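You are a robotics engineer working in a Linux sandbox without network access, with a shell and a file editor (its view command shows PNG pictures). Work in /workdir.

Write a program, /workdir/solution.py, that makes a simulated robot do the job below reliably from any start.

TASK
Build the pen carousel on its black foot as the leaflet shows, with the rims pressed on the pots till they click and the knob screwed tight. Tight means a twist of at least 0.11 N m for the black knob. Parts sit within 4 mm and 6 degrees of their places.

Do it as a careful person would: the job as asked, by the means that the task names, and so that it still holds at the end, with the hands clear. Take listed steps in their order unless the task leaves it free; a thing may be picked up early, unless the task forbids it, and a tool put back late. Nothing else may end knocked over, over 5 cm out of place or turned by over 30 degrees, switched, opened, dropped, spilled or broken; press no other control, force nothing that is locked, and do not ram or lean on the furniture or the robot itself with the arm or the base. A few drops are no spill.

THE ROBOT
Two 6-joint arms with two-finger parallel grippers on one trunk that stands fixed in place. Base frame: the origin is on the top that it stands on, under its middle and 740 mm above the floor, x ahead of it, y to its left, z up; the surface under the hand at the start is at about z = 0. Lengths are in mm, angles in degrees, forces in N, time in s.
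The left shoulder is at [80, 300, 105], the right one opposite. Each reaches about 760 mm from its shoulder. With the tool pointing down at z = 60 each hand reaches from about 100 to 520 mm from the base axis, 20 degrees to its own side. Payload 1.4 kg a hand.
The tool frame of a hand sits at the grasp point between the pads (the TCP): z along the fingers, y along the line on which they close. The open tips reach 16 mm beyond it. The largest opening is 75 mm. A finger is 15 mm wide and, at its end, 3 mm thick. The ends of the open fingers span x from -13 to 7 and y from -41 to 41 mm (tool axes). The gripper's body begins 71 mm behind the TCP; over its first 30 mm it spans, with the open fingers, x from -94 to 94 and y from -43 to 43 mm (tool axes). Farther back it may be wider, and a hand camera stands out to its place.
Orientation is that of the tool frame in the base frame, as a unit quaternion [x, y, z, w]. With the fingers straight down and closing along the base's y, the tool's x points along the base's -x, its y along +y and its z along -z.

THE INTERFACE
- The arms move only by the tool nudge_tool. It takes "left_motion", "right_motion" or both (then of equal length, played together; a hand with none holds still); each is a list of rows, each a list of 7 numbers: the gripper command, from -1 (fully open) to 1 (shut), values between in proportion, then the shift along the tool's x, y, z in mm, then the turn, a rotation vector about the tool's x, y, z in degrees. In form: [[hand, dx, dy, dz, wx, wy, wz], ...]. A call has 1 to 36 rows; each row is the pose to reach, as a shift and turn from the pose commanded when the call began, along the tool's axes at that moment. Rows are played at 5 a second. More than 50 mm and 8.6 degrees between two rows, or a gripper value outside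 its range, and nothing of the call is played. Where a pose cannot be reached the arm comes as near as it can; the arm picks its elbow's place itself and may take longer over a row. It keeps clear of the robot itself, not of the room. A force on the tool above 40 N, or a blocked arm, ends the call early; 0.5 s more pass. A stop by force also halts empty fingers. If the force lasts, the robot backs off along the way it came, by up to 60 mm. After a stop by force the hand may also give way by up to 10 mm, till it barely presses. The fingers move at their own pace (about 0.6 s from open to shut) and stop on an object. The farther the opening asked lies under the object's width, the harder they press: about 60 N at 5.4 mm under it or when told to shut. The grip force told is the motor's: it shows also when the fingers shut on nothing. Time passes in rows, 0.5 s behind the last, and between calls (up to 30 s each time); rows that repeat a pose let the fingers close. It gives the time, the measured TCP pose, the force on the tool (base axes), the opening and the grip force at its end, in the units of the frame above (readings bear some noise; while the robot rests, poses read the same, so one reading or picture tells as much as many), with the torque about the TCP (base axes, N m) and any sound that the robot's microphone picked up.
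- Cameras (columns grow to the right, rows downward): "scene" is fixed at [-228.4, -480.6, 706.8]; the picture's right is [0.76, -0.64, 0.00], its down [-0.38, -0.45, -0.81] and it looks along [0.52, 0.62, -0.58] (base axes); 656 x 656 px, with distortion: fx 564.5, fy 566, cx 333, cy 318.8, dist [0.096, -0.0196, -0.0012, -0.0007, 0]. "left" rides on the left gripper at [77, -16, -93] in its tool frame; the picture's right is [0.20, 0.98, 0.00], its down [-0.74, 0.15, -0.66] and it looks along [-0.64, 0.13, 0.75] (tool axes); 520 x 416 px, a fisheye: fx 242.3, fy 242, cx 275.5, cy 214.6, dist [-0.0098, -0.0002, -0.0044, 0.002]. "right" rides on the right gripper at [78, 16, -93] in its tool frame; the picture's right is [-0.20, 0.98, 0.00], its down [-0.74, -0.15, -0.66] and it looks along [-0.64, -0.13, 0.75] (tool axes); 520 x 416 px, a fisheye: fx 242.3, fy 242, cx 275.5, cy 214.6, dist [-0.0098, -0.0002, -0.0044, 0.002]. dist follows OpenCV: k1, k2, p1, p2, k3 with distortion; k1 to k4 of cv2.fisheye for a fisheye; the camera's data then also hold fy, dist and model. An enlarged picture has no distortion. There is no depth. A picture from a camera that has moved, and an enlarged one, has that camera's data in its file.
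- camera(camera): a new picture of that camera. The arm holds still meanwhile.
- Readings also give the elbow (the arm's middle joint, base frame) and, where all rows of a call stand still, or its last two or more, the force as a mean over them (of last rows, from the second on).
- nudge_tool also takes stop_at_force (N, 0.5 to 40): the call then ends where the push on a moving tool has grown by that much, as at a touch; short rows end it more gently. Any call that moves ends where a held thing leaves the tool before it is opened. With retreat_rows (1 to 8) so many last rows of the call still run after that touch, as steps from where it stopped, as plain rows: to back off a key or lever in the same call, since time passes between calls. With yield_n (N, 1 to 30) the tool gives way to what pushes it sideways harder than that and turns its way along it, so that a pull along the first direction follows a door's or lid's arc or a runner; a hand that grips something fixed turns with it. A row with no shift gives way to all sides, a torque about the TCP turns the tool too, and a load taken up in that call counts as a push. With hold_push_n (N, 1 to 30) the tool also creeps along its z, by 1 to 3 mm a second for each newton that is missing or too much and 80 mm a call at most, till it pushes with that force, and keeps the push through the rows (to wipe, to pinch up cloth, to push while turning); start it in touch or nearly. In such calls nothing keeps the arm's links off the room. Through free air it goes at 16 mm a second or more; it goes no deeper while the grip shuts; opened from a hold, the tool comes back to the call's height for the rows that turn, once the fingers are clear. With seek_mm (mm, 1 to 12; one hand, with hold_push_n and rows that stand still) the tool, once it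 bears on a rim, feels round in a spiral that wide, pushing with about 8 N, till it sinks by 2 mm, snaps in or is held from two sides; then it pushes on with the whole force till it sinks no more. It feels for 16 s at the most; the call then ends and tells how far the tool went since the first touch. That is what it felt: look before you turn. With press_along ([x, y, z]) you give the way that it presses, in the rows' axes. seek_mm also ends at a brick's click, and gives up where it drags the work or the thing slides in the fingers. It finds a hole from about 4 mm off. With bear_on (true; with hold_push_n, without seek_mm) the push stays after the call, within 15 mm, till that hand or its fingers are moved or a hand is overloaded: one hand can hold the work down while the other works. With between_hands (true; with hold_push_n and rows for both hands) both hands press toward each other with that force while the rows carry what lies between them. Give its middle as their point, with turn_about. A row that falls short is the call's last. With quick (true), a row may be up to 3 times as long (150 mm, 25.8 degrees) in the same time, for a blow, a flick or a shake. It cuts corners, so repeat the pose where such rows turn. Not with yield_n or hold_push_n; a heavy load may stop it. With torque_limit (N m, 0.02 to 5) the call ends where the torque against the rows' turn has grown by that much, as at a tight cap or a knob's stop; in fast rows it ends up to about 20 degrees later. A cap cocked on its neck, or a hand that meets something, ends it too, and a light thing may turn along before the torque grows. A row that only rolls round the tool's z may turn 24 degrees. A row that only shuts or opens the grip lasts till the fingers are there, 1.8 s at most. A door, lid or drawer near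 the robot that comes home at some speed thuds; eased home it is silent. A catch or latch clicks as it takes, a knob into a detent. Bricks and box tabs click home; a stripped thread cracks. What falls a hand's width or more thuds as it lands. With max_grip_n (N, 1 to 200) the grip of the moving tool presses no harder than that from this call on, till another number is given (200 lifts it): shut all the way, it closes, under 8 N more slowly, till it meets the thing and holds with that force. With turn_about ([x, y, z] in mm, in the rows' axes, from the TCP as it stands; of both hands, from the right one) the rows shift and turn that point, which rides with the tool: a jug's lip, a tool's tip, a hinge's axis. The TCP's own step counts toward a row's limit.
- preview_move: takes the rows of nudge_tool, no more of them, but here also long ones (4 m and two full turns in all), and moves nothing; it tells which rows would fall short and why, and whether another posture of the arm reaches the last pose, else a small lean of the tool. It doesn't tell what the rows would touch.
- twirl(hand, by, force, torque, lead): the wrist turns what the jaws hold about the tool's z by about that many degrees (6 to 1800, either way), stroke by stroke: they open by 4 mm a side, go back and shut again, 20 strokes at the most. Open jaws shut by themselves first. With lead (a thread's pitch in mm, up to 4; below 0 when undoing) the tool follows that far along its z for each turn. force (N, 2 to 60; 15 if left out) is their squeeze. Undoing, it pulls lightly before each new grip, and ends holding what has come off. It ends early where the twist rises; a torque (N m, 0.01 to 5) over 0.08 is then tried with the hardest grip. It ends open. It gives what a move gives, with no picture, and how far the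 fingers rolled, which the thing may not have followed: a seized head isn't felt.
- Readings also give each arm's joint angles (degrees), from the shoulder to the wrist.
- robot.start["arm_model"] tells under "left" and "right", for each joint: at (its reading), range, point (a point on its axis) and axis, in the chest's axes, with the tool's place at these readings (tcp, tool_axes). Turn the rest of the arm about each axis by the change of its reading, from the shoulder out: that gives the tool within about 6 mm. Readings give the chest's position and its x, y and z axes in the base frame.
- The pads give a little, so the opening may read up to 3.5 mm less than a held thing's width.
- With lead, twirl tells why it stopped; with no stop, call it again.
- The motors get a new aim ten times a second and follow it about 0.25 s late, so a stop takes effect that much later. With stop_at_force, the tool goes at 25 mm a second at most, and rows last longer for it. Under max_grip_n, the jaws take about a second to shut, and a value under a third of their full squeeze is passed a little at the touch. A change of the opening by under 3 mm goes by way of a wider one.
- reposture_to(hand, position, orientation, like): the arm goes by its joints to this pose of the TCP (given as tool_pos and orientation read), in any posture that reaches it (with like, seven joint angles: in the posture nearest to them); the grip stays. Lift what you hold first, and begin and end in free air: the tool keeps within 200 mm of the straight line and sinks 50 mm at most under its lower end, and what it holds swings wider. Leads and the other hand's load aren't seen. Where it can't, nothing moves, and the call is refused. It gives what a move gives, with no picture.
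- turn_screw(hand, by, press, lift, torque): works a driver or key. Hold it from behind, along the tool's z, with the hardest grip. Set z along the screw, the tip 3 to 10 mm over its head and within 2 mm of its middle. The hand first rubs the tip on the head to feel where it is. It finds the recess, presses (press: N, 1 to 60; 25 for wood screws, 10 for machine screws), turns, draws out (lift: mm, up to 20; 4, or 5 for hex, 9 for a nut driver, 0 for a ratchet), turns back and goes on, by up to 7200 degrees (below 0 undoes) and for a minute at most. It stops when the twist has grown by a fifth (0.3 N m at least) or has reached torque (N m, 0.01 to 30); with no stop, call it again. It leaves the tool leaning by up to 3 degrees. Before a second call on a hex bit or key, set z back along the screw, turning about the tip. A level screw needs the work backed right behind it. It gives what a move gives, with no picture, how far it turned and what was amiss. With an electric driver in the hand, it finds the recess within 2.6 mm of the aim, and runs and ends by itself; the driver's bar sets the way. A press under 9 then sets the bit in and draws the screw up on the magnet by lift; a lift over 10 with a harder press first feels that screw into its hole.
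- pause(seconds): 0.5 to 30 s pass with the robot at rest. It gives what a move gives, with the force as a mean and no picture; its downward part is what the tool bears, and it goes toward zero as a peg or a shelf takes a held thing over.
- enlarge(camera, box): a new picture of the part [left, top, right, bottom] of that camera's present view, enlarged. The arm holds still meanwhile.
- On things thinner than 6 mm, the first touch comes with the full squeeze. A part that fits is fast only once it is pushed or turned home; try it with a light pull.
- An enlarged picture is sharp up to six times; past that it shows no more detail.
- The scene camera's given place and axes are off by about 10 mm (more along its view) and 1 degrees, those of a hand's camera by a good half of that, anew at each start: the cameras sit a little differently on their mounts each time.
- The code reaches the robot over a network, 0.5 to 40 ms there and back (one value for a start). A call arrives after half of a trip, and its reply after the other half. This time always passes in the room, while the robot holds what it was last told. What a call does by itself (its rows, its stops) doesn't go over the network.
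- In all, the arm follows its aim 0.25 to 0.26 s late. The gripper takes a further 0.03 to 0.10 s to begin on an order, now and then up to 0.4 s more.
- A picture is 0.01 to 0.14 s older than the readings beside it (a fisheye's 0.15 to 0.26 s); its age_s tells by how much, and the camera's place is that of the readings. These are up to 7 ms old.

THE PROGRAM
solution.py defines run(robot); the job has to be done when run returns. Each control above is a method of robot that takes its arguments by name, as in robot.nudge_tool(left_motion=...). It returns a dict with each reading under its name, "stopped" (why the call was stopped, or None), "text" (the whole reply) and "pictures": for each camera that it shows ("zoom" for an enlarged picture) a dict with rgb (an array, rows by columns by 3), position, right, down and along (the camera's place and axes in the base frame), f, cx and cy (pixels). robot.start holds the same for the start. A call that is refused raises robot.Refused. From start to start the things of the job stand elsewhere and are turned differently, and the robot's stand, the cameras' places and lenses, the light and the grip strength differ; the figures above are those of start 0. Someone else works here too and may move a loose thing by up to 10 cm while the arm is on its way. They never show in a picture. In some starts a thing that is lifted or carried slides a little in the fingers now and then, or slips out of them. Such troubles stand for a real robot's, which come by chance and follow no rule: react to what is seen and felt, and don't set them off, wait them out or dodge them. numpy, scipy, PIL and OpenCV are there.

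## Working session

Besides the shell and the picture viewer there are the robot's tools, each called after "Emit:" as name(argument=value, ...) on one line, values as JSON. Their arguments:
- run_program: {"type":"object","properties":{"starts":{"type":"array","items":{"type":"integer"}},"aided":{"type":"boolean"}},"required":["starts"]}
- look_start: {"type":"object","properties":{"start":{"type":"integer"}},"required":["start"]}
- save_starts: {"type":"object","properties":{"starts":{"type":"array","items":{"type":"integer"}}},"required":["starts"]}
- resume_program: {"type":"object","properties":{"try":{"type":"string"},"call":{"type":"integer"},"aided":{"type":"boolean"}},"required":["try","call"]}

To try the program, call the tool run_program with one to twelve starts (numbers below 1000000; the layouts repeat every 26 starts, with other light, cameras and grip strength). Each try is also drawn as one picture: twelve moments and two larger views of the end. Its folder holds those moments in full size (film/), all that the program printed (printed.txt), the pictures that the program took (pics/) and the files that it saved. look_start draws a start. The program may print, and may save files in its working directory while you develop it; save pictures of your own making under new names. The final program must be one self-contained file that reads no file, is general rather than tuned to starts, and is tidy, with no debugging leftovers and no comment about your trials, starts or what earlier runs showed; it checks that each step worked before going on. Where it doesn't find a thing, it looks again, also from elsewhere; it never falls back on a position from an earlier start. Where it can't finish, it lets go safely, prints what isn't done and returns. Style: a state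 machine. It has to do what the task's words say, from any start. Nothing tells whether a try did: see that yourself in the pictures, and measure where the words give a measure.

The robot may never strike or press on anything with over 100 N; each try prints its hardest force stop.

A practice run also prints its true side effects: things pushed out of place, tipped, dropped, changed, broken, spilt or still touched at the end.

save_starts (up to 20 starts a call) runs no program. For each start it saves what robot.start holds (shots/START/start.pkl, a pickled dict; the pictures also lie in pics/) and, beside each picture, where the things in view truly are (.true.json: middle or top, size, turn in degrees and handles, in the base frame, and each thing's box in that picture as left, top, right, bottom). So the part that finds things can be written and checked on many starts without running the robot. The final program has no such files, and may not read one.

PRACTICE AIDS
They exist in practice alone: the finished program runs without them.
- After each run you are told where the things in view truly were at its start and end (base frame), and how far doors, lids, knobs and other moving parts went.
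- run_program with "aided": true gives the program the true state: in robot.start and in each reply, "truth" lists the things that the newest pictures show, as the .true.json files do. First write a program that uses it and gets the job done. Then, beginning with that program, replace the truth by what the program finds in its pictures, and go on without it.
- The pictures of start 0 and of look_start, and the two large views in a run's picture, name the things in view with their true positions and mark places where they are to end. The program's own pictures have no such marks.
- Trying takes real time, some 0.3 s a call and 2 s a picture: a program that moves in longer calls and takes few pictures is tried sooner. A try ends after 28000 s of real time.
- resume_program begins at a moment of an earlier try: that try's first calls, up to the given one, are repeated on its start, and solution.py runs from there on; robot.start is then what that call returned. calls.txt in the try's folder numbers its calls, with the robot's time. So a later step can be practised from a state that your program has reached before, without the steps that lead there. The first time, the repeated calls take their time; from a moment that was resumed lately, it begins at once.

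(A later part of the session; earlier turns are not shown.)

Emit:
run_program(starts=[159,160,161,162,163,164,165,166,167,168,169,170])

```text
start 159: the program ran to its end; ended at 983 s after 607 calls; force stops 0; side effects: none; picture: runs/050_start159/film.png
truly, at the start (base frame, mm): blue bearing ring middle [186.0, 131.0, 6.0], turned -103.0 degrees; wooden turntable middle [373.0, 414.0, 19.0], turned 168.0 degrees; long silver sleeve middle [475.0, 20.0, 31.0], turned 85.0 degrees; red clip dish middle [457.0, 196.0, 8.0], turned -162.0 degrees; brass collar middle [228.0, 323.0, 13.0], turned -177.0 degrees; small pen pot middle [158.0, 423.0, 43.0], turned -4.0 degrees; small pen pot middle [294.0, 109.0, 43.0], turned -168.0 degrees; small pen pot middle [460.0, 109.0, 43.0], turned 144.0 degrees; black knob middle [139.0, 189.0, 13.0], turned 150.0 degrees; black pot rim middle [277.0, -7.0, 6.0], turned 91.0 degrees; black pot rim middle [74.0, 122.0, 6.0], turned -179.0 degrees; black pot rim middle [368.0, 22.0, 6.0], turned -105.0 degrees; carousel foot middle [300.0, 220.0, 84.0], turned -90.0 degrees; yellow foam core middle [365.0, -190.0, 7.0], turned -90.0 degrees; white sole plate middle [445.0, -190.0, 9.0], turned -90.0 degrees; eraser shell middle [285.0, -190.0, 10.0], turned -90.0 degrees
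truly, at the end (base frame, mm): wooden turntable middle [300.0, 220.0, 47.0], turned 168.0 degrees; long silver sleeve middle [300.0, 220.0, 97.0], turned 89.0 degrees; red clip dish middle [300.0, 220.0, 136.0], turned -117.0 degrees; brass collar middle [300.0, 220.0, 145.0], turned -131.0 degrees; small pen pot middle [352.0, 237.0, 77.0], turned -20.0 degrees; small pen pot middle [258.0, 257.0, 77.0], turned -153.0 degrees; small pen pot middle [288.0, 166.0, 77.0], turned 158.0 degrees; black knob middle [300.0, 220.0, 172.0], turned 151.0 degrees; black pot rim middle [288.0, 166.0, 117.0], turned 90.0 degrees; black pot rim middle [352.0, 237.0, 117.0], turned -134.0 degrees; black pot rim middle [258.0, 257.0, 117.0], turned -90.0 degrees; round magnet middle [210.0, -230.0, 6.0], turned 90.0 degrees; round magnet middle [210.0, -175.0, 6.0], turned 90.0 degrees; eraser shell middle [285.0, -190.0, 10.0], turned -90.0 degrees; carousel foot middle [300.0, 220.0, 84.0], turned -90.0 degrees; round magnet middle [210.0, -120.0, 6.0], turned 90.0 degrees

start 160: the program ran to its end; ended at 1073 s after 701 calls; force stops 0; side effects: none; picture: runs/050_start160/film.png
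truly, at the start (base frame, mm): blue bearing ring middle [342.0, 377.0, 6.0], turned 126.0 degrees; wooden turntable middle [637.0, 470.0, 19.0], turned 136.0 degrees; long silver sleeve middle [601.0, 339.0, 31.0], turned -126.0 degrees; red clip dish middle [566.0, 172.0, 8.0], turned 0.0 degrees; brass collar middle [383.0, 350.0, 13.0], turned 140.0 degrees; small pen pot middle [388.0, 245.0, 43.0], turned -68.0 degrees; small pen pot middle [451.0, 194.0, 43.0], turned 57.0 degrees; small pen pot middle [498.0, 113.0, 43.0], turned 67.0 degrees; black knob middle [394.0, 120.0, 13.0], turned 103.0 degrees; black pot rim middle [235.0, 337.0, 6.0], turned -132.0 degrees; black pot rim middle [436.0, 422.0, 6.0], turned 82.0 degrees; black pot rim middle [455.0, -18.0, 6.0], turned 175.0 degrees; leaflet middle [343.0, -336.0, 133.0], turned -135.0 degrees; carousel foot middle [509.0, 297.0, 84.0], turned -135.0 degrees; white sole plate middle [322.0, -95.0, 9.0], turned -135.0 degrees; grey felt pad middle [296.0, 83.0, 7.0], turned -135.0 degrees
truly, at the end (base frame, mm): wooden turntable middle [509.0, 297.0, 47.0], turned 137.0 degrees; long silver sleeve middle [509.0, 297.0, 97.0], turned -170.0 degrees; red clip dish middle [509.0, 297.0, 136.0], turned -29.0 degrees; brass collar middle [509.0, 297.0, 145.0], turned 124.0 degrees; small pen pot middle [492.0, 350.0, 77.0], turned -84.0 degrees; small pen pot middle [562.0, 285.0, 77.0], turned 71.0 degrees; small pen pot middle [471.0, 256.0, 77.0], turned 96.0 degrees; black knob middle [509.0, 297.0, 172.0], turned 128.0 degrees; black pot rim middle [471.0, 256.0, 117.0], turned -134.0 degrees; black pot rim middle [492.0, 350.0, 117.0], turned 81.0 degrees; black pot rim middle [562.0, 285.0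, 117.0], turned -155.0 degrees; leaflet middle [343.0, -336.0, 133.0], turned -135.0 degrees; white sole plate middle [322.0, -95.0, 9.0], turned -135.0 degrees; yellow foam core middle [265.0, -39.0, 7.0], turned -135.0 degrees; eraser shell middle [209.0, 18.0, 10.0], turned -135.0 degrees; round magnet middle [205.0, 120.0, 6.0], turned 45.0 degrees

start 161: the program ran to its end; ended at 1052 s after 634 calls; force stops 0; side effects: none; picture: runs/050_start161/film.png
truly, at the start (base frame, mm): blue bearing ring middle [194.0, 124.0, 6.0], turned -131.0 degrees; wooden turntable middle [255.0, 314.0, 19.0], turned -113.0 degrees; long silver sleeve middle [362.0, -8.0, 31.0], turned -151.0 degrees; red clip dish middle [412.0, 128.0, 8.0], turned 97.0 degrees; brass collar middle [245.0, 8.0, 13.0], turned 21.0 degrees; small pen pot middle [121.0, 60.0, 43.0], turned 167.0 degrees; small pen pot middle [47.0, -119.0, 43.0], turned 27.0 degrees; small pen pot middle [458.0, 301.0, 43.0], turned -80.0 degrees; black knob middle [303.0, -30.0, 13.0], turned -27.0 degrees; black pot rim middle [478.0, -170.0, 6.0], turned -130.0 degrees; black pot rim middle [267.0, -108.0, 6.0], turned 79.0 degrees; black pot rim middle [457.0, 47.0, 6.0], turned -103.0 degrees; yellow foam core middle [365.0, -290.0, 7.0], turned -90.0 degrees; white sole plate middle [445.0, -290.0, 9.0], turned -90.0 degrees; grey felt pad middle [380.0, -182.0, 7.0], turned -90.0 degrees; eraser shell middle [285.0, -290.0, 10.0], turned -90.0 degrees
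truly, at the end (base frame, mm): wooden turntable middle [300.0, 121.0, 47.0], turned -111.0 degrees; long silver sleeve middle [300.0, 120.0, 97.0], turned 159.0 degrees; red clip dish middle [300.0, 120.0, 136.0], turned 42.0 degrees; brass collar middle [300.0, 120.0, 145.0], turned 10.0 degrees; small pen pot middle [292.0, 175.0, 77.0], turned -169.0 degrees; small pen pot middle [351.0, 100.0, 77.0], turned 149.0 degrees; small pen pot middle [256.0, 85.0, 77.0], turned -79.0 degrees; black knob middle [300.0, 120.0, 172.0], turned -27.0 degrees; black pot rim middle [351.0, 100.0, 117.0], turned -2.0 degrees; black pot rim middle [256.0, 85.0, 117.0], turned 94.0 degrees; black pot rim middle [292.0, 175.0, 117.0], turned -162.0 degrees; round magnet middle [210.0, -220.0, 6.0], turned 90.0 degrees; round magnet middle [210.0, -275.0, 6.0], turned 90.0 degrees; eraser shell middle [285.0, -290.0, 10.0], turned -90.0 degrees; round magnet middle [210.0, -330.0, 6.0], turned 90.0 degrees; grey felt pad middle [300.0, -182.0, 7.0], turned -90.0 degrees

start 162: the program ran to its end; ended at 1071 s after 635 calls; force stops 0; side effects: none; picture: runs/050_start162/film.png
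truly, at the start (base frame, mm): blue bearing ring middle [135.0, 179.0, 6.0], turned -88.0 degrees; wooden turntable middle [335.0, 302.0, 19.0], turned -90.0 degrees; long silver sleeve middle [164.0, 284.0, 31.0], turned -84.0 degrees; red clip dish middle [413.0, 153.0, 8.0], turned 85.0 degrees; brass collar middle [238.0, -14.0, 13.0], turned -81.0 degrees; small pen pot middle [175.0, 63.0, 43.0], turned 48.0 degrees; small pen pot middle [331.0, -11.0, 43.0], turned 11.0 degrees; small pen pot middle [463.0, 67.0, 43.0], turned 155.0 degrees; black knob middle [180.0, -42.0, 13.0], turned 83.0 degrees; black pot rim middle [206.0, -116.0, 6.0], turned 65.0 degrees; black pot rim middle [358.0, -95.0, 6.0], turned 106.0 degrees; black pot rim middle [508.0, -162.0, 6.0], turned -4.0 degrees; yellow foam core middle [365.0, -290.0, 7.0], turned -90.0 degrees; white sole plate middle [445.0, -290.0, 9.0], turned -90.0 degrees; grey felt pad middle [380.0, -182.0, 7.0], turned -90.0 degrees; eraser shell middle [285.0, -290.0, 10.0], turned -90.0 degrees
truly, at the end (base frame, mm): wooden turntable middle [300.0, 120.0, 47.0], turned -85.0 degrees; long silver sleeve middle [300.0, 120.0, 97.0], turned -114.0 degrees; red clip dish middle [300.0, 120.0, 136.0], turned 15.0 degrees; brass collar middle [300.0, 121.0, 145.0], turned -97.0 degrees; small pen pot middle [276.0, 70.0, 77.0], turned 33.0 degrees; small pen pot middle [268.0, 166.0, 77.0], turned 25.0 degrees; small pen pot middle [355.0, 125.0, 77.0], turned -130.0 degrees; black knob middle [300.0, 120.0, 172.0], turned 111.0 degrees; black pot rim middle [276.0, 70.0, 117.0], turned 65.0 degrees; black pot rim middle [268.0, 166.0, 117.0], turned 136.0 degrees; black pot rim middle [355.0, 125.0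, 117.0], turned 41.0 degrees; round magnet middle [210.0, -220.0, 6.0], turned 90.0 degrees; round magnet middle [210.0, -275.0, 6.0], turned 90.0 degrees; eraser shell middle [285.0, -290.0, 10.0], turned -90.0 degrees; round magnet middle [210.0, -330.0, 6.0], turned 90.0 degrees; grey felt pad middle [300.0, -182.0, 7.0], turned -90.0 degrees

start 163: the program ran to its end; ended at 1223 s after 732 calls; force stops 0; side effects: none; picture: runs/050_start163/film.png
truly, at the start (base frame, mm): blue bearing ring middle [187.0, 137.0, 6.0], turned 13.0 degrees; wooden turntable middle [293.0, 303.0, 19.0], turned -85.0 degrees; long silver sleeve middle [399.0, 180.0, 31.0], turned 7.0 degrees; red clip dish middle [457.0, 57.0, 8.0], turned 160.0 degrees; brass collar middle [453.0, 262.0, 13.0], turned 136.0 degrees; small pen pot middle [238.0, -20.0, 43.0], turned -65.0 degrees; small pen pot middle [160.0, 95.0, 43.0], turned 4.0 degrees; small pen pot middle [428.0, -28.0, 43.0], turned 0.0 degrees; black knob middle [162.0, -23.0, 13.0], turned -81.0 degrees; black pot rim middle [142.0, -94.0, 6.0], turned -168.0 degrees; black pot rim middle [327.0, -108.0, 6.0], turned 89.0 degrees; black pot rim middle [344.0, -31.0, 6.0], turned -89.0 degrees; yellow foam core middle [365.0, -290.0, 7.0], turned -90.0 degrees; white sole plate middle [445.0, -290.0, 9.0], turned -90.0 degrees; grey felt pad middle [380.0, -182.0, 7.0], turned -90.0 degrees; eraser shell middle [285.0, -290.0, 10.0], turned -90.0 degrees
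truly, at the end (base frame, mm): wooden turntable middle [300.0, 120.0, 47.0], turned -84.0 degrees; long silver sleeve middle [300.0, 120.0, 97.0], turned 9.0 degrees; red clip dish middle [300.0, 119.0, 136.0], turned 159.0 degrees; brass collar middle [300.0, 119.0, 145.0], turned 106.0 degrees; small pen pot middle [278.0, 69.0, 77.0], turned -67.0 degrees; small pen pot middle [267.0, 164.0, 77.0], turned 48.0 degrees; small pen pot middle [355.0, 125.0, 77.0], turned -31.0 degrees; black knob middle [300.0, 120.0, 172.0], turned -36.0 degrees; black pot rim middle [355.0, 125.0, 117.0], turned -125.0 degrees; black pot rim middle [278.0, 69.0, 117.0], turned 119.0 degrees; black pot rim middle [267.0, 164.0, 117.0], turned -134.0 degrees; round magnet middle [210.0, -275.0, 6.0], turned 90.0 degrees; round magnet middle [210.0, -220.0, 6.0], turned 90.0 degrees; eraser shell middle [285.0, -290.0, 10.0], turned -90.0 degrees; round magnet middle [210.0, -330.0, 6.0], turned 90.0 degrees; grey felt pad middle [300.0, -182.0, 7.0], turned -90.0 degrees

start 164: the program ran to its end; ended at 1073 s after 631 calls; force stops 0; side effects: none; picture: runs/050_start164/film.png
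truly, at the start (base frame, mm): blue bearing ring middle [112.0, 221.0, 6.0], turned -2.0 degrees; wooden turntable middle [386.0, 328.0, 19.0], turned -170.0 degrees; long silver sleeve middle [122.0, 145.0, 31.0], turned 10.0 degrees; red clip dish middle [427.0, 148.0, 8.0], turned -95.0 degrees; brass collar middle [214.0, 245.0, 13.0], turned 33.0 degrees; small pen pot middle [154.0, -88.0, 43.0], turned 30.0 degrees; small pen pot middle [544.0, -144.0, 43.0], turned -137.0 degrees; small pen pot middle [467.0, -7.0, 43.0], turned -94.0 degrees; black knob middle [439.0, 79.0, 13.0], turned -33.0 degrees; black pot rim middle [130.0, 47.0, 6.0], turned -75.0 degrees; black pot rim middle [337.0, -13.0, 6.0], turned 63.0 degrees; black pot rim middle [377.0, -106.0, 6.0], turned 72.0 degrees; yellow foam core middle [365.0, -290.0, 7.0], turned -90.0 degrees; white sole plate middle [445.0, -290.0, 9.0], turned -90.0 degrees; grey felt pad middle [380.0, -182.0, 7.0], turned -90.0 degrees; eraser shell middle [285.0, -290.0, 10.0], turned -90.0 degrees
truly, at the end (base frame, mm): wooden turntable middle [300.0, 120.0, 47.0], turned -172.0 degrees; long silver sleeve middle [300.0, 120.0, 97.0], turned -4.0 degrees; red clip dish middle [300.0, 121.0, 136.0], turned -137.0 degrees; brass collar middle [300.0, 120.0, 145.0], turned -7.0 degrees; small pen pot middle [307.0, 65.0, 77.0], turned 45.0 degrees; small pen pot middle [343.0, 154.0, 77.0], turned -167.0 degrees; small pen pot middle [249.0, 141.0, 77.0], turned -112.0 degrees; black knob middle [300.0, 120.0, 172.0], turned 10.0 degrees; black pot rim middle [307.0, 65.0, 117.0], turned -38.0 degrees; black pot rim middle [249.0, 141.0, 117.0], turned 52.0 degrees; black pot rim middle [343.0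, 154.0, 117.0], turned 132.0 degrees; round magnet middle [210.0, -220.0, 6.0], turned 90.0 degrees; round magnet middle [210.0, -275.0, 6.0], turned 90.0 degrees; eraser shell middle [285.0, -290.0, 10.0], turned -90.0 degrees; round magnet middle [210.0, -330.0, 6.0], turned 90.0 degrees; grey felt pad middle [300.0, -182.0, 7.0], turned -90.0 degrees
Setback: the pot is no longer where it was

start 165: the program ran to its end; ended at 998 s after 585 calls; force stops 0; side effects: none; picture: runs/050_start165/film.png
truly, at the start (base frame, mm): blue bearing ring middle [361.0, 263.0, 6.0], turned 3.0 degrees; wooden turntable middle [221.0, 299.0, 19.0], turned -96.0 degrees; long silver sleeve middle [377.0, 212.0, 31.0], turned 11.0 degrees; red clip dish middle [75.0, 113.0, 8.0], turned -125.0 degrees; brass collar middle [455.0, -139.0, 13.0], turned -63.0 degrees; small pen pot middle [164.0, 61.0, 43.0], turned 1.0 degrees; small pen pot middle [420.0, 107.0, 43.0], turned 101.0 degrees; small pen pot middle [295.0, 7.0, 43.0], turned -139.0 degrees; black knob middle [348.0, -91.0, 13.0], turned -37.0 degrees; black pot rim middle [246.0, -93.0, 6.0], turned 93.0 degrees; black pot rim middle [134.0, -31.0, 6.0], turned -59.0 degrees; black pot rim middle [411.0, 16.0, 6.0], turned 78.0 degrees; yellow foam core middle [365.0, -290.0, 7.0], turned -90.0 degrees; white sole plate middle [445.0, -290.0, 9.0], turned -90.0 degrees; grey felt pad middle [380.0, -182.0, 7.0], turned -90.0 degrees; eraser shell middle [285.0, -290.0, 10.0], turned -90.0 degrees
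truly, at the end (base frame, mm): wooden turntable middle [300.0, 120.0, 47.0], turned -97.0 degrees; long silver sleeve middle [300.0, 120.0, 97.0], turned -7.0 degrees; red clip dish middle [300.0, 120.0, 136.0], turned 175.0 degrees; brass collar middle [300.0, 120.0, 145.0], turned -32.0 degrees; small pen pot middle [354.0, 114.0, 77.0], turned 46.0 degrees; small pen pot middle [278.0, 171.0, 77.0], turned 85.0 degrees; small pen pot middle [266.0, 75.0, 77.0], turned -156.0 degrees; black knob middle [300.0, 120.0, 172.0], turned -22.0 degrees; black pot rim middle [266.0, 75.0, 117.0], turned 107.0 degrees; black pot rim middle [354.0, 114.0, 117.0], turned -15.0 degrees; black pot rim middle [278.0, 171.0, 117.0], turned 33.0 degrees; round magnet middle [210.0, -220.0, 6.0], turned 90.0 degrees; round magnet middle [210.0, -275.0, 6.0], turned 90.0 degrees; round magnet middle [210.0, -330.0, 6.0], turned 90.0 degrees; eraser shell middle [285.0, -290.0, 10.0], turned -90.0 degrees; grey felt pad middle [300.0, -182.0, 7.0], turned -90.0 degrees

start 166: the program ran to its end; ended at 1120 s after 696 calls; force stops 0; side effects: none; picture: runs/050_start166/film.png
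truly, at the start (base frame, mm): blue bearing ring middle [324.0, 382.0, 6.0], turned -121.0 degrees; wooden turntable middle [631.0, 446.0, 19.0], turned -138.0 degrees; long silver sleeve middle [683.0, 326.0, 31.0], turned 9.0 degrees; red clip dish middle [559.0, 185.0, 8.0], turned -138.0 degrees; brass collar middle [737.0, 363.0, 13.0], turned 130.0 degrees; small pen pot middle [394.0, 428.0, 43.0], turned 67.0 degrees; small pen pot middle [334.0, 261.0, 43.0], turned 46.0 degrees; small pen pot middle [400.0, 198.0, 43.0], turned 132.0 degrees; black knob middle [499.0, 80.0, 13.0], turned 127.0 degrees; black pot rim middle [216.0, 334.0, 6.0], turned 123.0 degrees; black pot rim middle [416.0, 60.0, 6.0], turned 47.0 degrees; black pot rim middle [481.0, 155.0, 6.0], turned -143.0 degrees; carousel foot middle [509.0, 297.0, 84.0], turned -135.0 degrees; leaflet middle [343.0, -336.0, 133.0], turned -135.0 degrees; grey felt pad middle [296.0, 83.0, 7.0], turned -135.0 degrees; round magnet middle [205.0, 120.0, 6.0], turned 45.0 degrees
truly, at the end (base frame, mm): wooden turntable middle [509.0, 297.0, 47.0], turned -143.0 degrees; long silver sleeve middle [509.0, 297.0, 97.0], turned 10.0 degrees; red clip dish middle [509.0, 297.0, 136.0], turned -109.0 degrees; brass collar middle [509.0, 297.0, 145.0], turned 127.0 degrees; small pen pot middle [455.0, 290.0, 77.0], turned 50.0 degrees; small pen pot middle [542.0, 253.0, 77.0], turned 105.0 degrees; small pen pot middle [531.0, 348.0, 77.0], turned 85.0 degrees; black knob middle [509.0, 297.0, 172.0], turned 155.0 degrees; black pot rim middle [542.0, 253.0, 117.0], turned 48.0 degrees; black pot rim middle [455.0, 290.0, 117.0], turned 77.0 degrees; black pot rim middle [531.0, 348.0, 117.0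], turned -113.0 degrees; leaflet middle [343.0, -336.0, 133.0], turned -135.0 degrees; white sole plate middle [322.0, -95.0, 9.0], turned -135.0 degrees; yellow foam core middle [265.0, -39.0, 7.0], turned -135.0 degrees; eraser shell middle [209.0, 18.0, 10.0], turned -135.0 degrees; round magnet middle [205.0, 120.0, 6.0], turned 45.0 degrees

start 167: the program ran to its end; ended at 1039 s after 618 calls; force stops 0; side effects: none; picture: runs/050_start167/film.png
truly, at the start (base frame, mm): blue bearing ring middle [177.0, 418.0, 6.0], turned -155.0 degrees; wooden turntable middle [331.0, 401.0, 19.0], turned -95.0 degrees; long silver sleeve middle [485.0, 374.0, 31.0], turned -126.0 degrees; red clip dish middle [419.0, 256.0, 8.0], turned -73.0 degrees; small pen pot middle [449.0, 142.0, 43.0], turned -168.0 degrees; small pen pot middle [345.0, 93.0, 43.0], turned -84.0 degrees; small pen pot middle [218.0, 97.0, 43.0], turned 62.0 degrees; black knob middle [256.0, -25.0, 13.0], turned 99.0 degrees; black pot rim middle [117.0, 77.0, 6.0], turned -24.0 degrees; black pot rim middle [345.0, 0.0, 6.0], turned 70.0 degrees; black pot rim middle [438.0, 1.0, 6.0], turned -76.0 degrees; carousel foot middle [300.0, 220.0, 84.0], turned -90.0 degrees; yellow foam core middle [365.0, -190.0, 7.0], turned -90.0 degrees; white sole plate middle [445.0, -190.0, 9.0], turned -90.0 degrees; eraser shell middle [285.0, -190.0, 10.0], turned -90.0 degrees; leaflet middle [615.0, 226.0, 133.0], turned -90.0 degrees
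truly, at the end (base frame, mm): wooden turntable middle [300.0, 220.0, 47.0], turned -96.0 degrees; long silver sleeve middle [300.0, 220.0, 97.0], turned -112.0 degrees; red clip dish middle [300.0, 220.0, 136.0], turned -43.0 degrees; brass collar middle [300.0, 220.0, 145.0], turned -134.0 degrees; small pen pot middle [355.0, 214.0, 77.0], turned -170.0 degrees; small pen pot middle [278.0, 271.0, 77.0], turned -84.0 degrees; small pen pot middle [268.0, 175.0, 77.0], turned 45.0 degrees; black knob middle [300.0, 220.0, 172.0], turned 143.0 degrees; black pot rim middle [268.0, 175.0, 117.0], turned -24.0 degrees; black pot rim middle [278.0, 271.0, 117.0], turned 69.0 degrees; black pot rim middle [355.0, 214.0, 117.0], turned -75.0 degrees; round magnet middle [210.0, -230.0, 6.0], turned 90.0 degrees; round magnet middle [210.0, -175.0, 6.0], turned 90.0 degrees; eraser shell middle [285.0, -190.0, 10.0], turned -90.0 degrees; carousel foot middle [300.0, 220.0, 84.0], turned -90.0 degrees; round magnet middle [210.0, -120.0, 6.0], turned 90.0 degrees
Setback: the left arm has no free way

start 168: the program ran to its end; ended at 1031 s after 634 calls; force stops 0; side effects: none; picture: runs/050_start168/film.png
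truly, at the start (base frame, mm): blue bearing ring middle [448.0, 383.0, 6.0], turned -81.0 degrees; wooden turntable middle [663.0, 427.0, 19.0], turned -173.0 degrees; long silver sleeve middle [415.0, 455.0, 31.0], turned 101.0 degrees; red clip dish middle [614.0, 207.0, 8.0], turned 23.0 degrees; brass collar middle [534.0, 90.0, 13.0], turned 140.0 degrees; small pen pot middle [373.0, 514.0, 43.0], turned -131.0 degrees; small pen pot middle [373.0, 145.0, 43.0], turned -65.0 degrees; small pen pot middle [532.0, 169.0, 43.0], turned 33.0 degrees; black knob middle [245.0, 150.0, 13.0], turned -150.0 degrees; black pot rim middle [337.0, 362.0, 6.0], turned 42.0 degrees; black pot rim middle [264.0, 281.0, 6.0], turned 148.0 degrees; black pot rim middle [434.0, 51.0, 6.0], turned -30.0 degrees; carousel foot middle [509.0, 297.0, 84.0], turned -135.0 degrees; leaflet middle [343.0, -336.0, 133.0], turned -135.0 degrees; grey felt pad middle [296.0, 83.0, 7.0], turned -135.0 degrees; round magnet middle [205.0, 120.0, 6.0], turned 45.0 degrees
truly, at the end (base frame, mm): wooden turntable middle [509.0, 297.0, 47.0], turned -175.0 degrees; long silver sleeve middle [509.0, 297.0, 97.0], turned 69.0 degrees; red clip dish middle [509.0, 297.0, 136.0], turned 38.0 degrees; brass collar middle [509.0, 297.0, 145.0], turned 169.0 degrees; small pen pot middle [554.0, 328.0, 77.0], turned -95.0 degrees; small pen pot middle [515.0, 241.0, 77.0], turned 10.0 degrees; small pen pot middle [459.0, 320.0, 77.0], turned 47.0 degrees; black knob middle [509.0, 297.0, 172.0], turned -91.0 degrees; black pot rim middle [459.0, 320.0, 117.0], turned 39.0 degrees; black pot rim middle [515.0, 241.0, 117.0], turned 87.0 degrees; black pot rim middle [554.0, 328.0, 117.0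], turned 16.0 degrees; leaflet middle [343.0, -336.0, 133.0], turned -135.0 degrees; white sole plate middle [322.0, -95.0, 9.0], turned -135.0 degrees; yellow foam core middle [265.0, -39.0, 7.0], turned -135.0 degrees; eraser shell middle [209.0, 18.0, 10.0], turned -135.0 degrees; round magnet middle [205.0, 120.0, 6.0], turned 45.0 degrees
Setback: the pot is no longer where it was
Setback: the pot has slipped out of the fingers

start 169: the program ran to its end; ended at 1038 s after 644 calls; force stops 0; side effects: none; picture: runs/050_start169/film.png
truly, at the start (base frame, mm): blue bearing ring middle [83.0, 150.0, 6.0], turned 167.0 degrees; wooden turntable middle [299.0, 291.0, 19.0], turned -94.0 degrees; long silver sleeve middle [144.0, 206.0, 31.0], turned -84.0 degrees; red clip dish middle [445.0, 205.0, 8.0], turned 13.0 degrees; brass collar middle [190.0, 133.0, 13.0], turned -122.0 degrees; small pen pot middle [159.0, 51.0, 43.0], turned -102.0 degrees; small pen pot middle [374.0, 6.0, 43.0], turned 83.0 degrees; small pen pot middle [454.0, 43.0, 43.0], turned 76.0 degrees; black knob middle [461.0, -193.0, 13.0], turned -150.0 degrees; black pot rim middle [197.0, -156.0, 6.0], turned -110.0 degrees; black pot rim middle [421.0, -92.0, 6.0], turned -113.0 degrees; black pot rim middle [315.0, -83.0, 6.0], turned 103.0 degrees; yellow foam core middle [365.0, -290.0, 7.0], turned -90.0 degrees; white sole plate middle [445.0, -290.0, 9.0], turned -90.0 degrees; grey felt pad middle [380.0, -182.0, 7.0], turned -90.0 degrees; eraser shell middle [285.0, -290.0, 10.0], turned -90.0 degrees
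truly, at the end (base frame, mm): wooden turntable middle [300.0, 120.0, 47.0], turned -93.0 degrees; long silver sleeve middle [300.0, 120.0, 97.0], turned -99.0 degrees; red clip dish middle [300.0, 120.0, 136.0], turned 58.0 degrees; brass collar middle [300.0, 120.0, 145.0], turned -63.0 degrees; small pen pot middle [270.0, 73.0, 77.0], turned -117.0 degrees; small pen pot middle [275.0, 169.0, 77.0], turned 82.0 degrees; small pen pot middle [355.0, 117.0, 77.0], turned 137.0 degrees; black knob middle [300.0, 120.0, 172.0], turned -75.0 degrees; black pot rim middle [355.0, 117.0, 117.0], turned -171.0 degrees; black pot rim middle [270.0, 73.0, 117.0], turned -84.0 degrees; black pot rim middle [275.0, 169.0, 117.0], turned 118.0 degrees; round magnet middle [210.0, -220.0, 6.0], turned 90.0 degrees; round magnet middle [210.0, -275.0, 6.0], turned 90.0 degrees; round magnet middle [210.0, -330.0, 6.0], turned 90.0 degrees; eraser shell middle [285.0, -290.0, 10.0], turned -90.0 degrees; grey felt pad middle [300.0, -182.0, 7.0], turned -90.0 degrees

start 170: the program ran to its end; ended at 1009 s after 603 calls; force stops 0; side effects: none; picture: runs/050_start170/film.png
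truly, at the start (base frame, mm): blue bearing ring middle [429.0, 72.0, 6.0], turned 1.0 degrees; wooden turntable middle [325.0, 314.0, 19.0], turned -89.0 degrees; long silver sleeve middle [186.0, 147.0, 31.0], turned -50.0 degrees; red clip dish middle [476.0, 148.0, 8.0], turned 3.0 degrees; brass collar middle [397.0, 153.0, 13.0], turned 86.0 degrees; small pen pot middle [112.0, 124.0, 43.0], turned -100.0 degrees; small pen pot middle [284.0, -29.0, 43.0], turned -98.0 degrees; small pen pot middle [438.0, -9.0, 43.0], turned 76.0 degrees; black knob middle [182.0, -4.0, 13.0], turned -44.0 degrees; black pot rim middle [184.0, -95.0, 6.0], turned 104.0 degrees; black pot rim middle [320.0, -108.0, 6.0], turned 95.0 degrees; black pot rim middle [453.0, -131.0, 6.0], turned 80.0 degrees; yellow foam core middle [365.0, -290.0, 7.0], turned -90.0 degrees; white sole plate middle [445.0, -290.0, 9.0], turned -90.0 degrees; grey felt pad middle [380.0, -182.0, 7.0], turned -90.0 degrees; eraser shell middle [285.0, -290.0, 10.0], turned -90.0 degrees
truly, at the end (base frame, mm): wooden turntable middle [300.0, 120.0, 47.0], turned -84.0 degrees; long silver sleeve middle [300.0, 120.0, 97.0], turned -38.0 degrees; red clip dish middle [300.0, 120.0, 136.0], turned 18.0 degrees; brass collar middle [300.0, 120.0, 145.0], turned 84.0 degrees; small pen pot middle [277.0, 68.0, 77.0], turned -129.0 degrees; small pen pot middle [266.0, 165.0, 77.0], turned -69.0 degrees; small pen pot middle [355.0, 126.0, 77.0], turned 79.0 degrees; black knob middle [300.0, 120.0, 172.0], turned -14.0 degrees; black pot rim middle [277.0, 68.0, 117.0], turned 90.0 degrees; black pot rim middle [266.0, 165.0, 117.0], turned 126.0 degrees; black pot rim middle [355.0, 126.0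, 117.0], turned 108.0 degrees; round magnet middle [210.0, -220.0, 6.0], turned 90.0 degrees; round magnet middle [210.0, -275.0, 6.0], turned 90.0 degrees; eraser shell middle [285.0, -290.0, 10.0], turned -90.0 degrees; round magnet middle [210.0, -330.0, 6.0], turned 90.0 degrees; grey felt pad middle [300.0, -182.0, 7.0], turned -90.0 degrees
Setback: the pot is no longer where it was
```

```bash
cd /workdir; for s in $(seq 159 170); do echo "== $s"; cat runs/050_start$s/printed.txt; done; ls runs/050_start168; tail -25 runs/050_start168/calls.txt | cut -c1-220
```

```text
== 159
== 160
== 161
== 162
== 163
== 164
Setback: the pot is no longer where it was
== 165
== 166
== 167
Setback: the left arm has no free way
== 168
Setback: the pot is no longer where it was
Setback: the pot has slipped out of the fingers
== 169
== 170
Setback: the pot is no longer where it was
calls.txt
film
film.png
pics
printed.txt
solution.py
610 1009.4 s nudge_tool
611 1011.1 s nudge_tool
612 1012.9 s nudge_tool
613 1014.6 s nudge_tool
614 1016.3 s nudge_tool
615 1018.0 s nudge_tool
616 1020.0 s nudge_tool
617 1021.1 s nudge_tool
618 1021.1 s enlarge
619 1022.5 s nudge_tool
620 1024.6 s nudge_tool
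621 1024.6 s camera
622 1026.8 s nudge_tool
623 1030.0 s nudge_tool
624 1030.0 s enlarge
625 1030.3 s enlarge
626 1030.4 s enlarge
627 1030.5 s enlarge
628 1030.5 s enlarge
629 1030.6 s enlarge
630 1030.7 s enlarge
631 1030.8 s enlarge
632 1030.9 s enlarge
633 1031.0 s enlarge
634 1031.1 s enlarge
```

View /workdir/runs/050_start168/film.png

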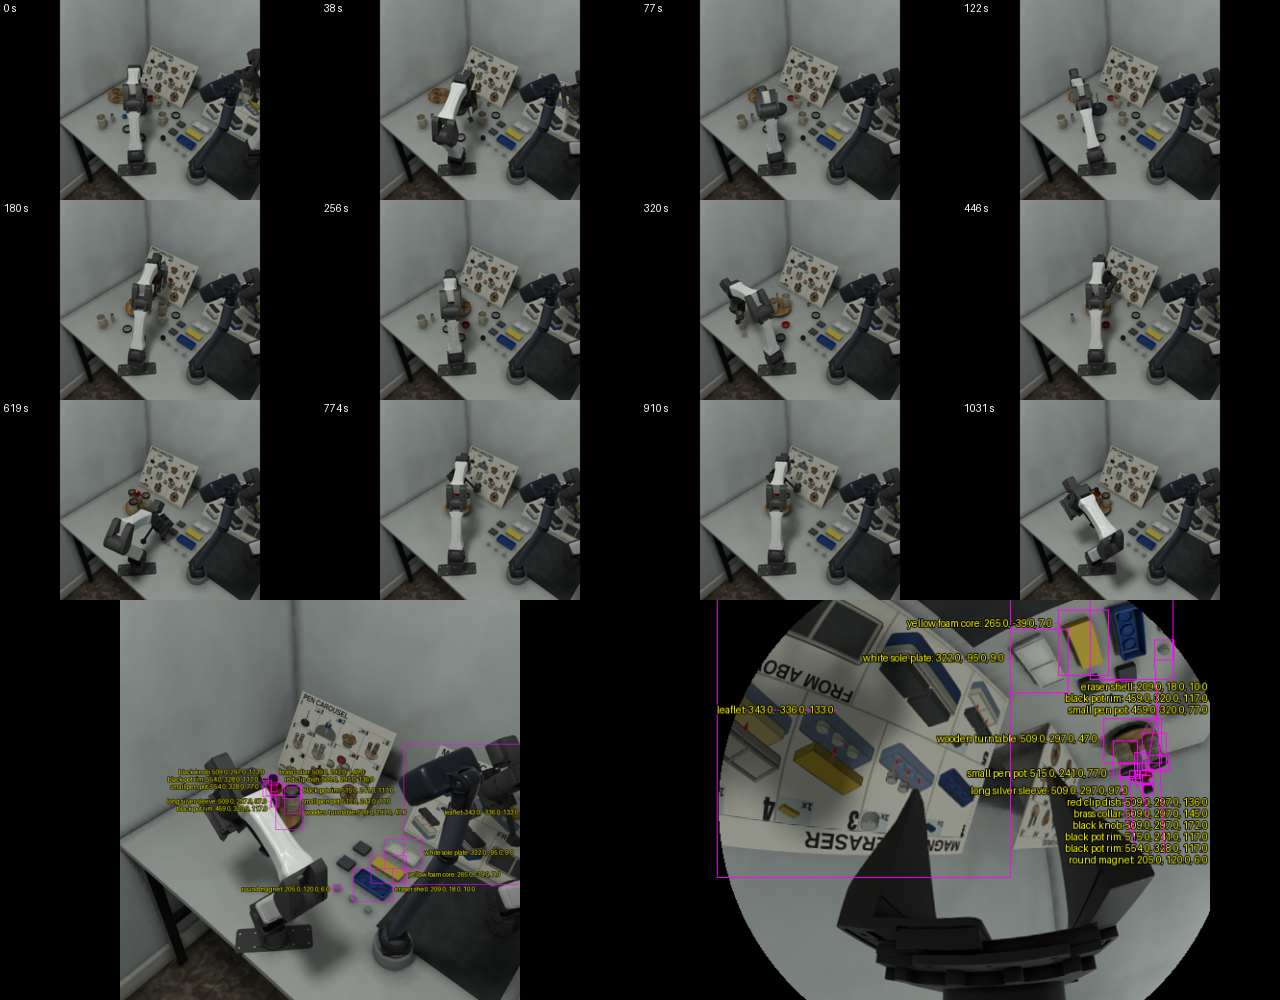

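```bash
cd /workdir; cat src/90_builder.py | grep -v "#DEV" | head -420
```

```text
# ---------------------------------------------------------------------------------------------
# The job
# ---------------------------------------------------------------------------------------------

TIGHT = 0.11
THREAD = 6 * 360
State = enum.Enum("State", "START CALIBRATE SURVEY PLAN APPROACH SHOVE GRIP CARRY LINE_UP INSERT PRESS TURN "
                           "REGRIP TIGHTEN RELEASE CHECK RECOVER FINISH END")


def leaflet(foot):
    """The steps of the leaflet."""
    base = Step(FOOT, None, np.zeros(3), 0, foot, done=True)
    steps, height = [], FOOT_TOP
    for kind in (RING, TURNTABLE, SLEEVE, DISH, COLLAR):
        steps.append(Step(kind, base, height * UP, POST_TOP - height))
        height += DISH_FLOOR if kind is DISH else kind.height
    pots = [Step(POT, steps[1], place + DISC_TOP * UP, SOCKET_TOP - DISC_TOP) for place in SOCKETS]
    rims = [Step(RIM, pot, (POT.height - RIM_DEPTH) * UP, RIM_DEPTH) for pot in pots]
    return steps[:2] + pots + rims + steps[2:] + [Step(KNOB, base, KNOB_SEAT * UP, POST_TOP - KNOB_SEAT)]


class Builder:
    """The state machine. Each state is a method that gives the next state; a Setback leads to RECOVER."""

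    def __init__(self, robot):
        self.robot = robot
        self.world = World(robot)
        self.scout = Scout(self.world)
        self.steps = leaflet(self.world.foot)
        self.grasp = self.arm = self.thing = self.step = None
        self.setbacks = self.retries = self.set_aside = self.screwed = 0
        self.surveyed = self.snug = False
        self.origin = None

    def run(self, state=State.START):
        while state is not State.END:
            trace("STATE", state.name, self)
            try:
                state = getattr(self, state.name.lower())()
            except (Setback, self.robot.Refused) as setback:
                print(f"Setback: {setback}")
                self.setbacks += 1
                state = State.END if state is State.FINISH else State.RECOVER if self.setbacks < 16 else State.FINISH

    # Helpers

    def gives_up(self):
        return self.setbacks >= 10 or self.set_aside >= 20

    def lacking(self, step):
        """The kind of part that has to be found before a step can be taken, if any."""
        if not self.world.foot.known:
            return FOOT
        return None if any(thing.known and not thing.built_in for thing in self.world.all(step.kind)) else step.kind

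    def over_part(self, height):
        """The hand's pose for gripping or shoving the part, raised by a height."""
        pose, azimuth = self.thing.pose, self.grasp.pick_azimuth
        if self.grasp.stroke is not None:
            return hand_pose(self.thing.middle + self.grasp.stroke[0] + height * UP, azimuth, self.grasp.tilt)
        if lies(pose):
            skew = wrap(heading(pose[:3, 2]) - azimuth, 180)
            azimuth += skew - np.clip(skew, -SKEW, SKEW)
        return pick_pose(self.thing.kind, pose, azimuth, self.grasp.tilt, height)

    def over_seat(self, height, turn=0.0):
        """The hand's pose that holds the part at a height over its seat, and the part's bottom in tool axes."""
        held, kind = inverse(self.arm.pose) @ self.thing.pose, self.thing.kind
        if self.grasp.new_tilt is None:
            (x, y, z), bottom = held[:3, 2:].T
            rotation = hand_rotation(self.grasp.place_azimuth + turn, math.asin(-x) / RAD, math.atan2(-y, -z) / RAD)
        else:
            rotation = hand_rotation(self.grasp.place_azimuth, self.grasp.new_tilt)
            middle = transform(held, kind.middle)
            bottom = middle + rotation[2] * ((transform(held, kind.skin) - middle) @ rotation[2]).min()
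        return make_pose(self.seat() + height * UP - rotation @ bottom, rotation), bottom

    def seat(self):
        return self.step.target(self.world.layout())

    def off_seat(self):
        return self.thing.position - self.seat()

    def turned(self):
        return wrap(heading(self.arm.pose[:3, 0]) - self.grasp.place_azimuth)

    def look_closely(self, slid=0.0):
        """Measures the part in a close-up of the hand's camera, allowing for more sliding if it isn't found."""
        view = self.arm.camera.close_up(self.thing.corners(), 15)
        for amount in (slid, 2.5) if slid else (0,):
            if amount:
                self.thing.may_have_slid(amount)
            if self.world.track(view, self.thing):
                return True
        return False

    def lower(self, height, speed):
        """Lowers the part to a height over its seat, easing it on where it catches."""
        arm = self.arm
        pose, bottom = self.over_seat(height)
        for attempt in range(4):
            if attempt > 1:
                arm.wiggle()
            played = arm.straight(pose, speed, free=False)
            arm.check_grip()
            miss = arm.miss(pose, bottom)
            trace("down", attempt, height, miss, arm.force)
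            if not played or miss[2] > (-4 if attempt else -2.5) or norm(miss[:2]) > 4:
                break
        if not played or math.hypot(*miss[:2], min(miss[2], 0)) > 5.5:
            raise Setback(f"the {self.thing.kind.name} meets something on its way down")

    def has_gone_in(self, height):
        """Whether the part is seen at a height over its seat. A second camera is asked before it says no."""
        world, thing = self.world, self.thing
        for camera in (self.arm.camera, world.scene, world.other(self.arm).camera):
            if camera is self.arm.camera:
                self.look_closely(slid=0.7)
                world.track_all(camera.wide(), but=thing)
            elif world.exposure(camera, thing) > 0.3:
                thing.may_have_slid()
                world.track(camera.close_up(thing.corners(), 15), thing)
            off = self.off_seat() - height * UP
            trace("off", off, lean(thing.pose))
            trace("truth", world, [thing])
            if norm(off[:2]) < 4 and off[2] < 5 and lean(thing.pose) < 10:
                return True
        return False

    def take_hold(self, squeeze):
        arm, thing, kind = self.arm, self.thing, self.thing.kind
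        arm.shut(squeeze)
        if not arm.grips(kind):
            thing.lose()
            raise Setback(f"the fingers have missed the {kind.name}")
        held, thing.way_up_evidence = inverse(arm.pose) @ thing.pose, 0.0
        axis = held[:3, 2]
        gripped = held[:3, 3] + axis * ((PAD - held[:3, 3]) @ axis)
        squared = Rotation.from_rotvec(np.cross(axis, unit(axis * [1, 0, 1]))).as_matrix()
        thing.put(make_pose(gripped * [1, 0, 1], squared) @ shifted(held, -gripped), [0.5, 0.5, 0.5, 1, 1, 0], arm)

    def look_at_load(self, slid):
        """Measures how the part sits in the fingers, and where its support is, with all the cameras that can."""
        world, thing, support = self.world, self.thing, self.step.support
        self.arm.check_grip()
        found = [self.look_closely(slid)]
        results = [world.track_all(self.arm.camera.wide(), but=thing)]
        for camera in (world.scene, world.other(self.arm).camera) if support or not any(found) else ():
            if world.exposure(camera, thing) > 0.3:
                view = camera.close_up(np.vstack([thing.corners(), (support or thing).corners()]))
                results.append(world.track_all(view))
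                found.append(results[-1][thing])
        trace("truth", world, [thing, support or thing])
        if not any(found):
            raise Setback(f"the {thing.kind.name} isn't seen in the fingers")
        if support:
            self.check_foot(results)

    def may_have_swung(self, distance, angle):
        """Allows for the foot having slid and the turntable having turned."""
        self.world.foot.loosen([distance, distance, 0, 0, 0, 0])
        if self.world.turntable.built_in:
            self.world.turntable.loosen([0.1, 0.1, 0, 0.2, 0.2, angle])

    def may_have_pushed(self):
        """Allows for the part having pushed its support a little, a pot within its socket."""
        support = self.step.support
        if support:
            self.may_have_swung(0.4, 2)
            support.loosen((support.kind is POT) * np.array([1.2, 1.2, 0, 0.3, 0.3, 0]))

    def let_go(self):
        """Opens the hand and lifts it. A part that is still in it is first lowered onto whatever is under it."""
        arm, thing = self.arm, self.thing
        self.arm, self.screwed = None, 0
        if thing.held:
            tops = [top for other, pose in self.world.layout().items() for *at, radius, top in other.kind.columns(pose)
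                    if norm(thing.middle[:2] - at) < radius + thing.kind.radius]
            fall = transform(thing.pose, thing.kind.skin)[:, 2].min() - max(tops, default=0) - 1
            thing.lose()
            if arm.grips(thing.kind) and fall > 0:
                arm.rise(-fall, 6)
        arm.set_opening(max(arm.opening + 10, arm.asked_opening))
        arm.rise(max(125 - arm.pose[2, 3], 30))

    def check_foot(self, results, may_be_hidden=False):
        """Finds the foot again if none of these pictures has shown any part of the carousel in its place."""
        world = self.world
        built = [thing for thing in world.things if thing.built_in]
        answers = [result[thing] for result in results for thing in built]
        for thing in built:
            if True not in answers:
                answers.append(world.inspect(thing))
        if True in answers or (may_be_hidden and False not in answers):
            return
        self.may_have_swung(35, 15)
        view = world.scene.close_up(world.foot.position + box_corners((-160, 160), (-160, 160), (0, POST_TOP)))
        if any(world.track(view, thing) for thing in (world.turntable, world.foot) if thing.built_in):
            world.track_all(view)
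        raise Setback("the foot is no longer where it was")

    def check_loose_parts(self, *views):
        """Forgets the loose parts that are no longer where they were."""
        results = [self.world.track_all(view) for view in views]
        for thing in results[0]:
            answers = [result[thing] for result in results]
            if not thing.built_in and False in answers and True not in answers and self.world.inspect(thing) is False:
                thing.lose()
                raise Setback(f"the {thing.kind.name} is no longer where it was")
        self.check_foot(results, may_be_hidden=True)

    # States

    def start(self):
        for arm in self.world.arms:
            arm.synchronise()
            arm.asked_opening = FULL_OPENING
            start = pose_stance(arm, arm.pose)
            raised = start + [0, -30, max(0, 160 - start[2]), 0, 10, 0]
            stances = [start, raised, np.r_[raised[:2], HOME[2:]], HOME]
            poses = [pose for a, b in zip(stances, stances[1:]) for pose in stance_line(arm, a, b)]
            arm.glide([pose for pose in poses if arm.solve(pose) is not None], 38)
        return State.CALIBRATE

    def calibrate(self):
        """Has each hand's camera find its fingers, if need be against another background."""
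        for arm in self.world.arms:
            turns = iter([(-12, 0), (0, 15), (-12, -10)])
            while not self.world.find_fingers(arm):
                bearing, tilt = next(turns, (None, None))
                if bearing is None:
                    print(f"The {arm.name} camera doesn't find its fingers.")
                    return State.FINISH
                arm.straight(stance_pose(arm, HOME + [bearing * arm.side, 40, 0, 0, tilt, 0]), 38)
        return State.SURVEY

    def survey(self):
        self.scout.survey()
        self.surveyed = True
        return State.PLAN

    def plan(self):
        world, self.arm = self.world, None
        current = next((step for step in self.steps if not step.done), None)
        if current is None or self.gives_up():
            return State.FINISH
        if self.scout.missing():
            self.scout.search(needed=self.lacking(current))
        if self.lacking(current):
            raise Setback(f"the {self.lacking(current).name} isn't found")
        world.foot.built_in = True
        self.grasp = grasp = next_grasp(world, self.steps, may_clear=self.set_aside < 10)
        if grasp.cost == math.inf:
            for thing in world.all(current.kind):
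                if thing.known and not thing.built_in:
                    self.scout.dismiss(thing)
            raise Setback(f"no hand can bring the {current.kind.name} to its place")
        self.arm, self.thing, self.step, self.retries = grasp.arm, grasp.thing, grasp.step, 0
        trace("PLAN", grasp.thing.kind.name, grasp.thing.position[:2], "->", self.seat(), grasp.arm.name, grasp.tilt, grasp.pick_azimuth, grasp.place_azimuth, grasp.slide, grasp.new_tilt, round(grasp.pick_cost, 1), round(grasp.cost, 1))
        world.other(self.arm).go_home()
        return State.APPROACH

    def approach(self):
        world, arm, thing, grips = self.world, self.arm, self.thing, self.grasp.stroke is None
        arm.asked_opening = min(thing.kind.opening, FULL_OPENING) if grips else 0
        planner = Planner(world, arm, arm.asked_opening, world.layout())
        bearing, distance, _, *angles = pose_stance(arm, self.over_part(0))
        lookouts = [stance_pose(arm, [bearing, distance - back, 125, *angles]) for back in (0, 30, 60)]
        arm.travel(next((pose for pose in lookouts if planner.check(pose)[0] > 10), self.over_part(32)))
        self.check_loose_parts(arm.camera.wide(), world.scene.close_up(np.vstack([t.corners() for t in world.known()])))
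        arm.travel(self.over_part(32))
        if not (world.track_all(arm.camera.wide())[thing] or world.inspect(thing)):
            thing.lose()
            raise Setback(f"the {thing.kind.name} is no longer where it was")
        if world.turned_over(thing):
            raise Setback(f"the {thing.kind.name} is the other way up")
        arm.settle(self.over_part(32), within=2.5, height_within=4, tries=2)
        return State.GRIP if grips else State.SHOVE

    def shove(self):
        arm, thing, (start, end) = self.arm, self.thing, self.grasp.stroke
        pose = self.over_part(0)
        arm.straight(pose, 8, free=False)
        if arm.settle(pose, within=2, tries=2) > 4:
            raise Setback(f"the fingers don't get behind the {thing.kind.name}")
        arm.straight(shifted(pose, end - start), 5, free=False)
        arm.straight(shifted(pose, end - start - 10 * unit(end - start)), 8, free=False)
        arm.rise(50)
        self.world.failed_grasps.append(self.grasp)
        thing.lay(self.seat(), thing.pose[:3, :3], 12)
        thing.may_have_moved(6)
        return State.CHECK

    def grip(self):
        world, arm, thing, kind = self.world, self.arm, self.thing, self.thing.kind
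        arm.straight(self.over_part(0), 8, free=False)
        if not (self.look_closely() or world.inspect(thing)):
            thing.lose()
            raise Setback(f"the {kind.name} isn't between the fingers")
        if arm.settle(self.over_part(0), within=1.2, tries=3) > 3:
            raise Setback(f"the fingers don't get round the {kind.name}")
        trace("pad", transform(inverse(thing.pose) @ arm.pose, PAD))
        world.note_room(thing, kind.radius + 12)
        self.origin = thing.middle * [1, 1, 0]
        lifted = self.over_part(32)
        self.take_hold(kind.squeeze)
        arm.straight(lifted, 12, free=False)
        arm.check_grip()
        return State.CARRY

    def carry(self):
        self.look_closely(slid=1)
        trace("truth", self.world, [self.thing])
        self.arm.check_grip()
        self.arm.travel(self.over_seat(self.step.depth + HOVER)[0])
        return State.LINE_UP

    def line_up(self):
        arm, height = self.arm, self.step.depth + 7
        within = 1.1 if self.thing.kind is POT else 0.7
        for attempt in range(4):
            self.look_at_load(0.3 if attempt else 1.0)
            miss = norm(arm.miss(*self.over_seat(height))[:2])
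            if not self.step.support or (miss < within + 0.2 * (attempt + 1) and lean(self.thing.pose) < 2):
                return State.INSERT
            left = arm.settle(*self.over_seat(height), within, height_within=3)
            if attempt and miss < 2 and left < within + 0.2 * attempt:
                return State.INSERT
        raise Setback(f"the {self.thing.kind.name} doesn't come to rest over its place")

    def insert(self):
        thing, step = self.thing, self.step
        self.world.heard = ""
        last = {RIM: 2.0, KNOB: step.depth - 3}.get(thing.kind, self.grasp.slide + 1) if step.support else 1.0
        for height in [step.depth - 18] * int(step.depth - 18 > last + 8) + [last]:
            entering = height > step.depth - 30
            self.lower(height, 4 if entering else 7)
            if entering and step.support and not self.has_gone_in(height):
                raise Setback(f"the {thing.kind.name} hasn't gone in")
        return {RIM: State.PRESS, KNOB: State.TURN}.get(thing.kind, State.RELEASE) if step.support else State.RELEASE

    def press(self):
        arm, joints = self.arm, self.arm.joints
        pose, bottom = self.over_seat(0)
        for force in (1.5, 3, 4.5, 6, 8, 10, 12):
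            if "snap" in self.world.heard or norm(arm.miss(pose, bottom)) > 10:
                break
            arm.push(joints, -force * UP, bottom)
            trace("press", force, arm.miss(pose, bottom), arm.force)
        arm.relax()
        if "snap" not in self.world.heard:
            raise Setback("the rim hasn't clicked")
        return State.RELEASE

    def turn(self):
        """One stroke of running the knob down, with a light grip that cannot drag the foot about."""
        height = self.off_seat()[2] - (1.0 if self.screwed else 2.0)
        poses = [self.over_seat(height, turn)[0] for turn in np.linspace(self.turned(), -self.grasp.sweep, 25)]
        self.screwed += self.turned() + self.grasp.sweep
        ran_free = self.arm.glide(poses, 38, free=False, torque_limit=0.08)
        self.snug = (not ran_free and height < 1.5) or self.screwed > 1.15 * THREAD
        trace("turned", self.screwed, ran_free, self.off_seat(), self.arm.torque)
        return State.REGRIP

    def regrip(self):
        world, arm, knob = self.world, self.arm, self.thing
        azimuths = self.grasp.place_azimuth + np.linspace(self.turned(), self.grasp.sweep, 25)
        knob.put(make_pose(self.step.seat + self.off_seat()[2] * UP), [0.4, 0.4, 1, 1, 1, 0], world.foot)
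        arm.set_opening(KNOB.width + 12)
        if self.screwed > 1.8 * THREAD:
            raise Setback("the knob doesn't come tight")
        arm.glide([pick_pose(KNOB, knob.pose, azimuth, self.grasp.tilt) for azimuth in azimuths], 38)
        world.track_all(arm.camera.wide(), but=knob)
        arm.settle(pick_pose(KNOB, knob.pose, azimuths[-1], self.grasp.tilt), within=1.2, tries=2)
        self.take_hold(40 if self.snug else 6)
        self.look_closely(slid=0.3)
        trace("truth", world, [knob, world.foot])
        return State.TIGHTEN if self.snug else State.TURN

    def tighten(self):
        """Turns on in small steps while pressing the foot on the table.

        The twist shows in how far the soft wrist lags. As friction blurs that, a lower reading has to last longer.
        """
        arm, start, axis = self.arm, self.arm.pose, self.thing.position
        self.screwed += 2 * self.grasp.sweep
        twists, tight = [0.0] * 12, False
        with arm.pushing(-6 * UP):
            for turn in np.arange(2, 2 * self.grasp.sweep, 2):
                pose = make_pose(axis, rot_z(-turn)) @ shifted(start, -axis)
                arm.glide([pose], 20, free=False)
                twists.append(-pose_twist(pose @ inverse(arm.pose))[5] * arm.TWIST_PER_DEGREE)
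                trace("step", turn, round(twists[-1], 2), arm.torque, arm.force)
                tight = any(np.median(twists[-steps:]) > times * TIGHT for steps, times in ((1, 4), (5, 2.6), (25, 2)))
                if tight:
                    break
        if not tight:
            self.snug = twists[-1] > TIGHT / 2 or self.screwed > 1.15 * THREAD
            return State.REGRIP
        self.look_closely(slid=0.3)
        if self.off_seat()[2] > 2.5:
            raise Setback("the knob is stuck over its seat")
        return State.RELEASE

    def release(self):
        arm, thing, step = self.arm, self.thing, self.step
        pose = thing.pose
        arm.set_opening(thing.kind.width + 12)
        turns = thing.kind is TURNTABLE
        if step.support:
            yaw = heading((inverse(step.support.pose) @ pose)[:3, 0])
            thing.put(make_pose(step.seat, rot_z(yaw)), [0.5, 0.5, 1, 0.7, 0.7, 4 * turns], step.support)
        else:
            toppled = transform(pose, thing.kind.middle - TOPPLE * thing.kind.radius * thing.kind.flat * UP)
            thing.lay(toppled, pose[:3, :3], 12 if 25 < lean(pose) < 155 else 3)
        top = max(step.depth + 12, thing.kind.height - thing.kind.grip_height + 24)
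        arm.rise(max(self.seat()[2] + top - pose[2, 3], 28 + thing.kind.radius * lies(pose)), 16)
        return State.CHECK
```

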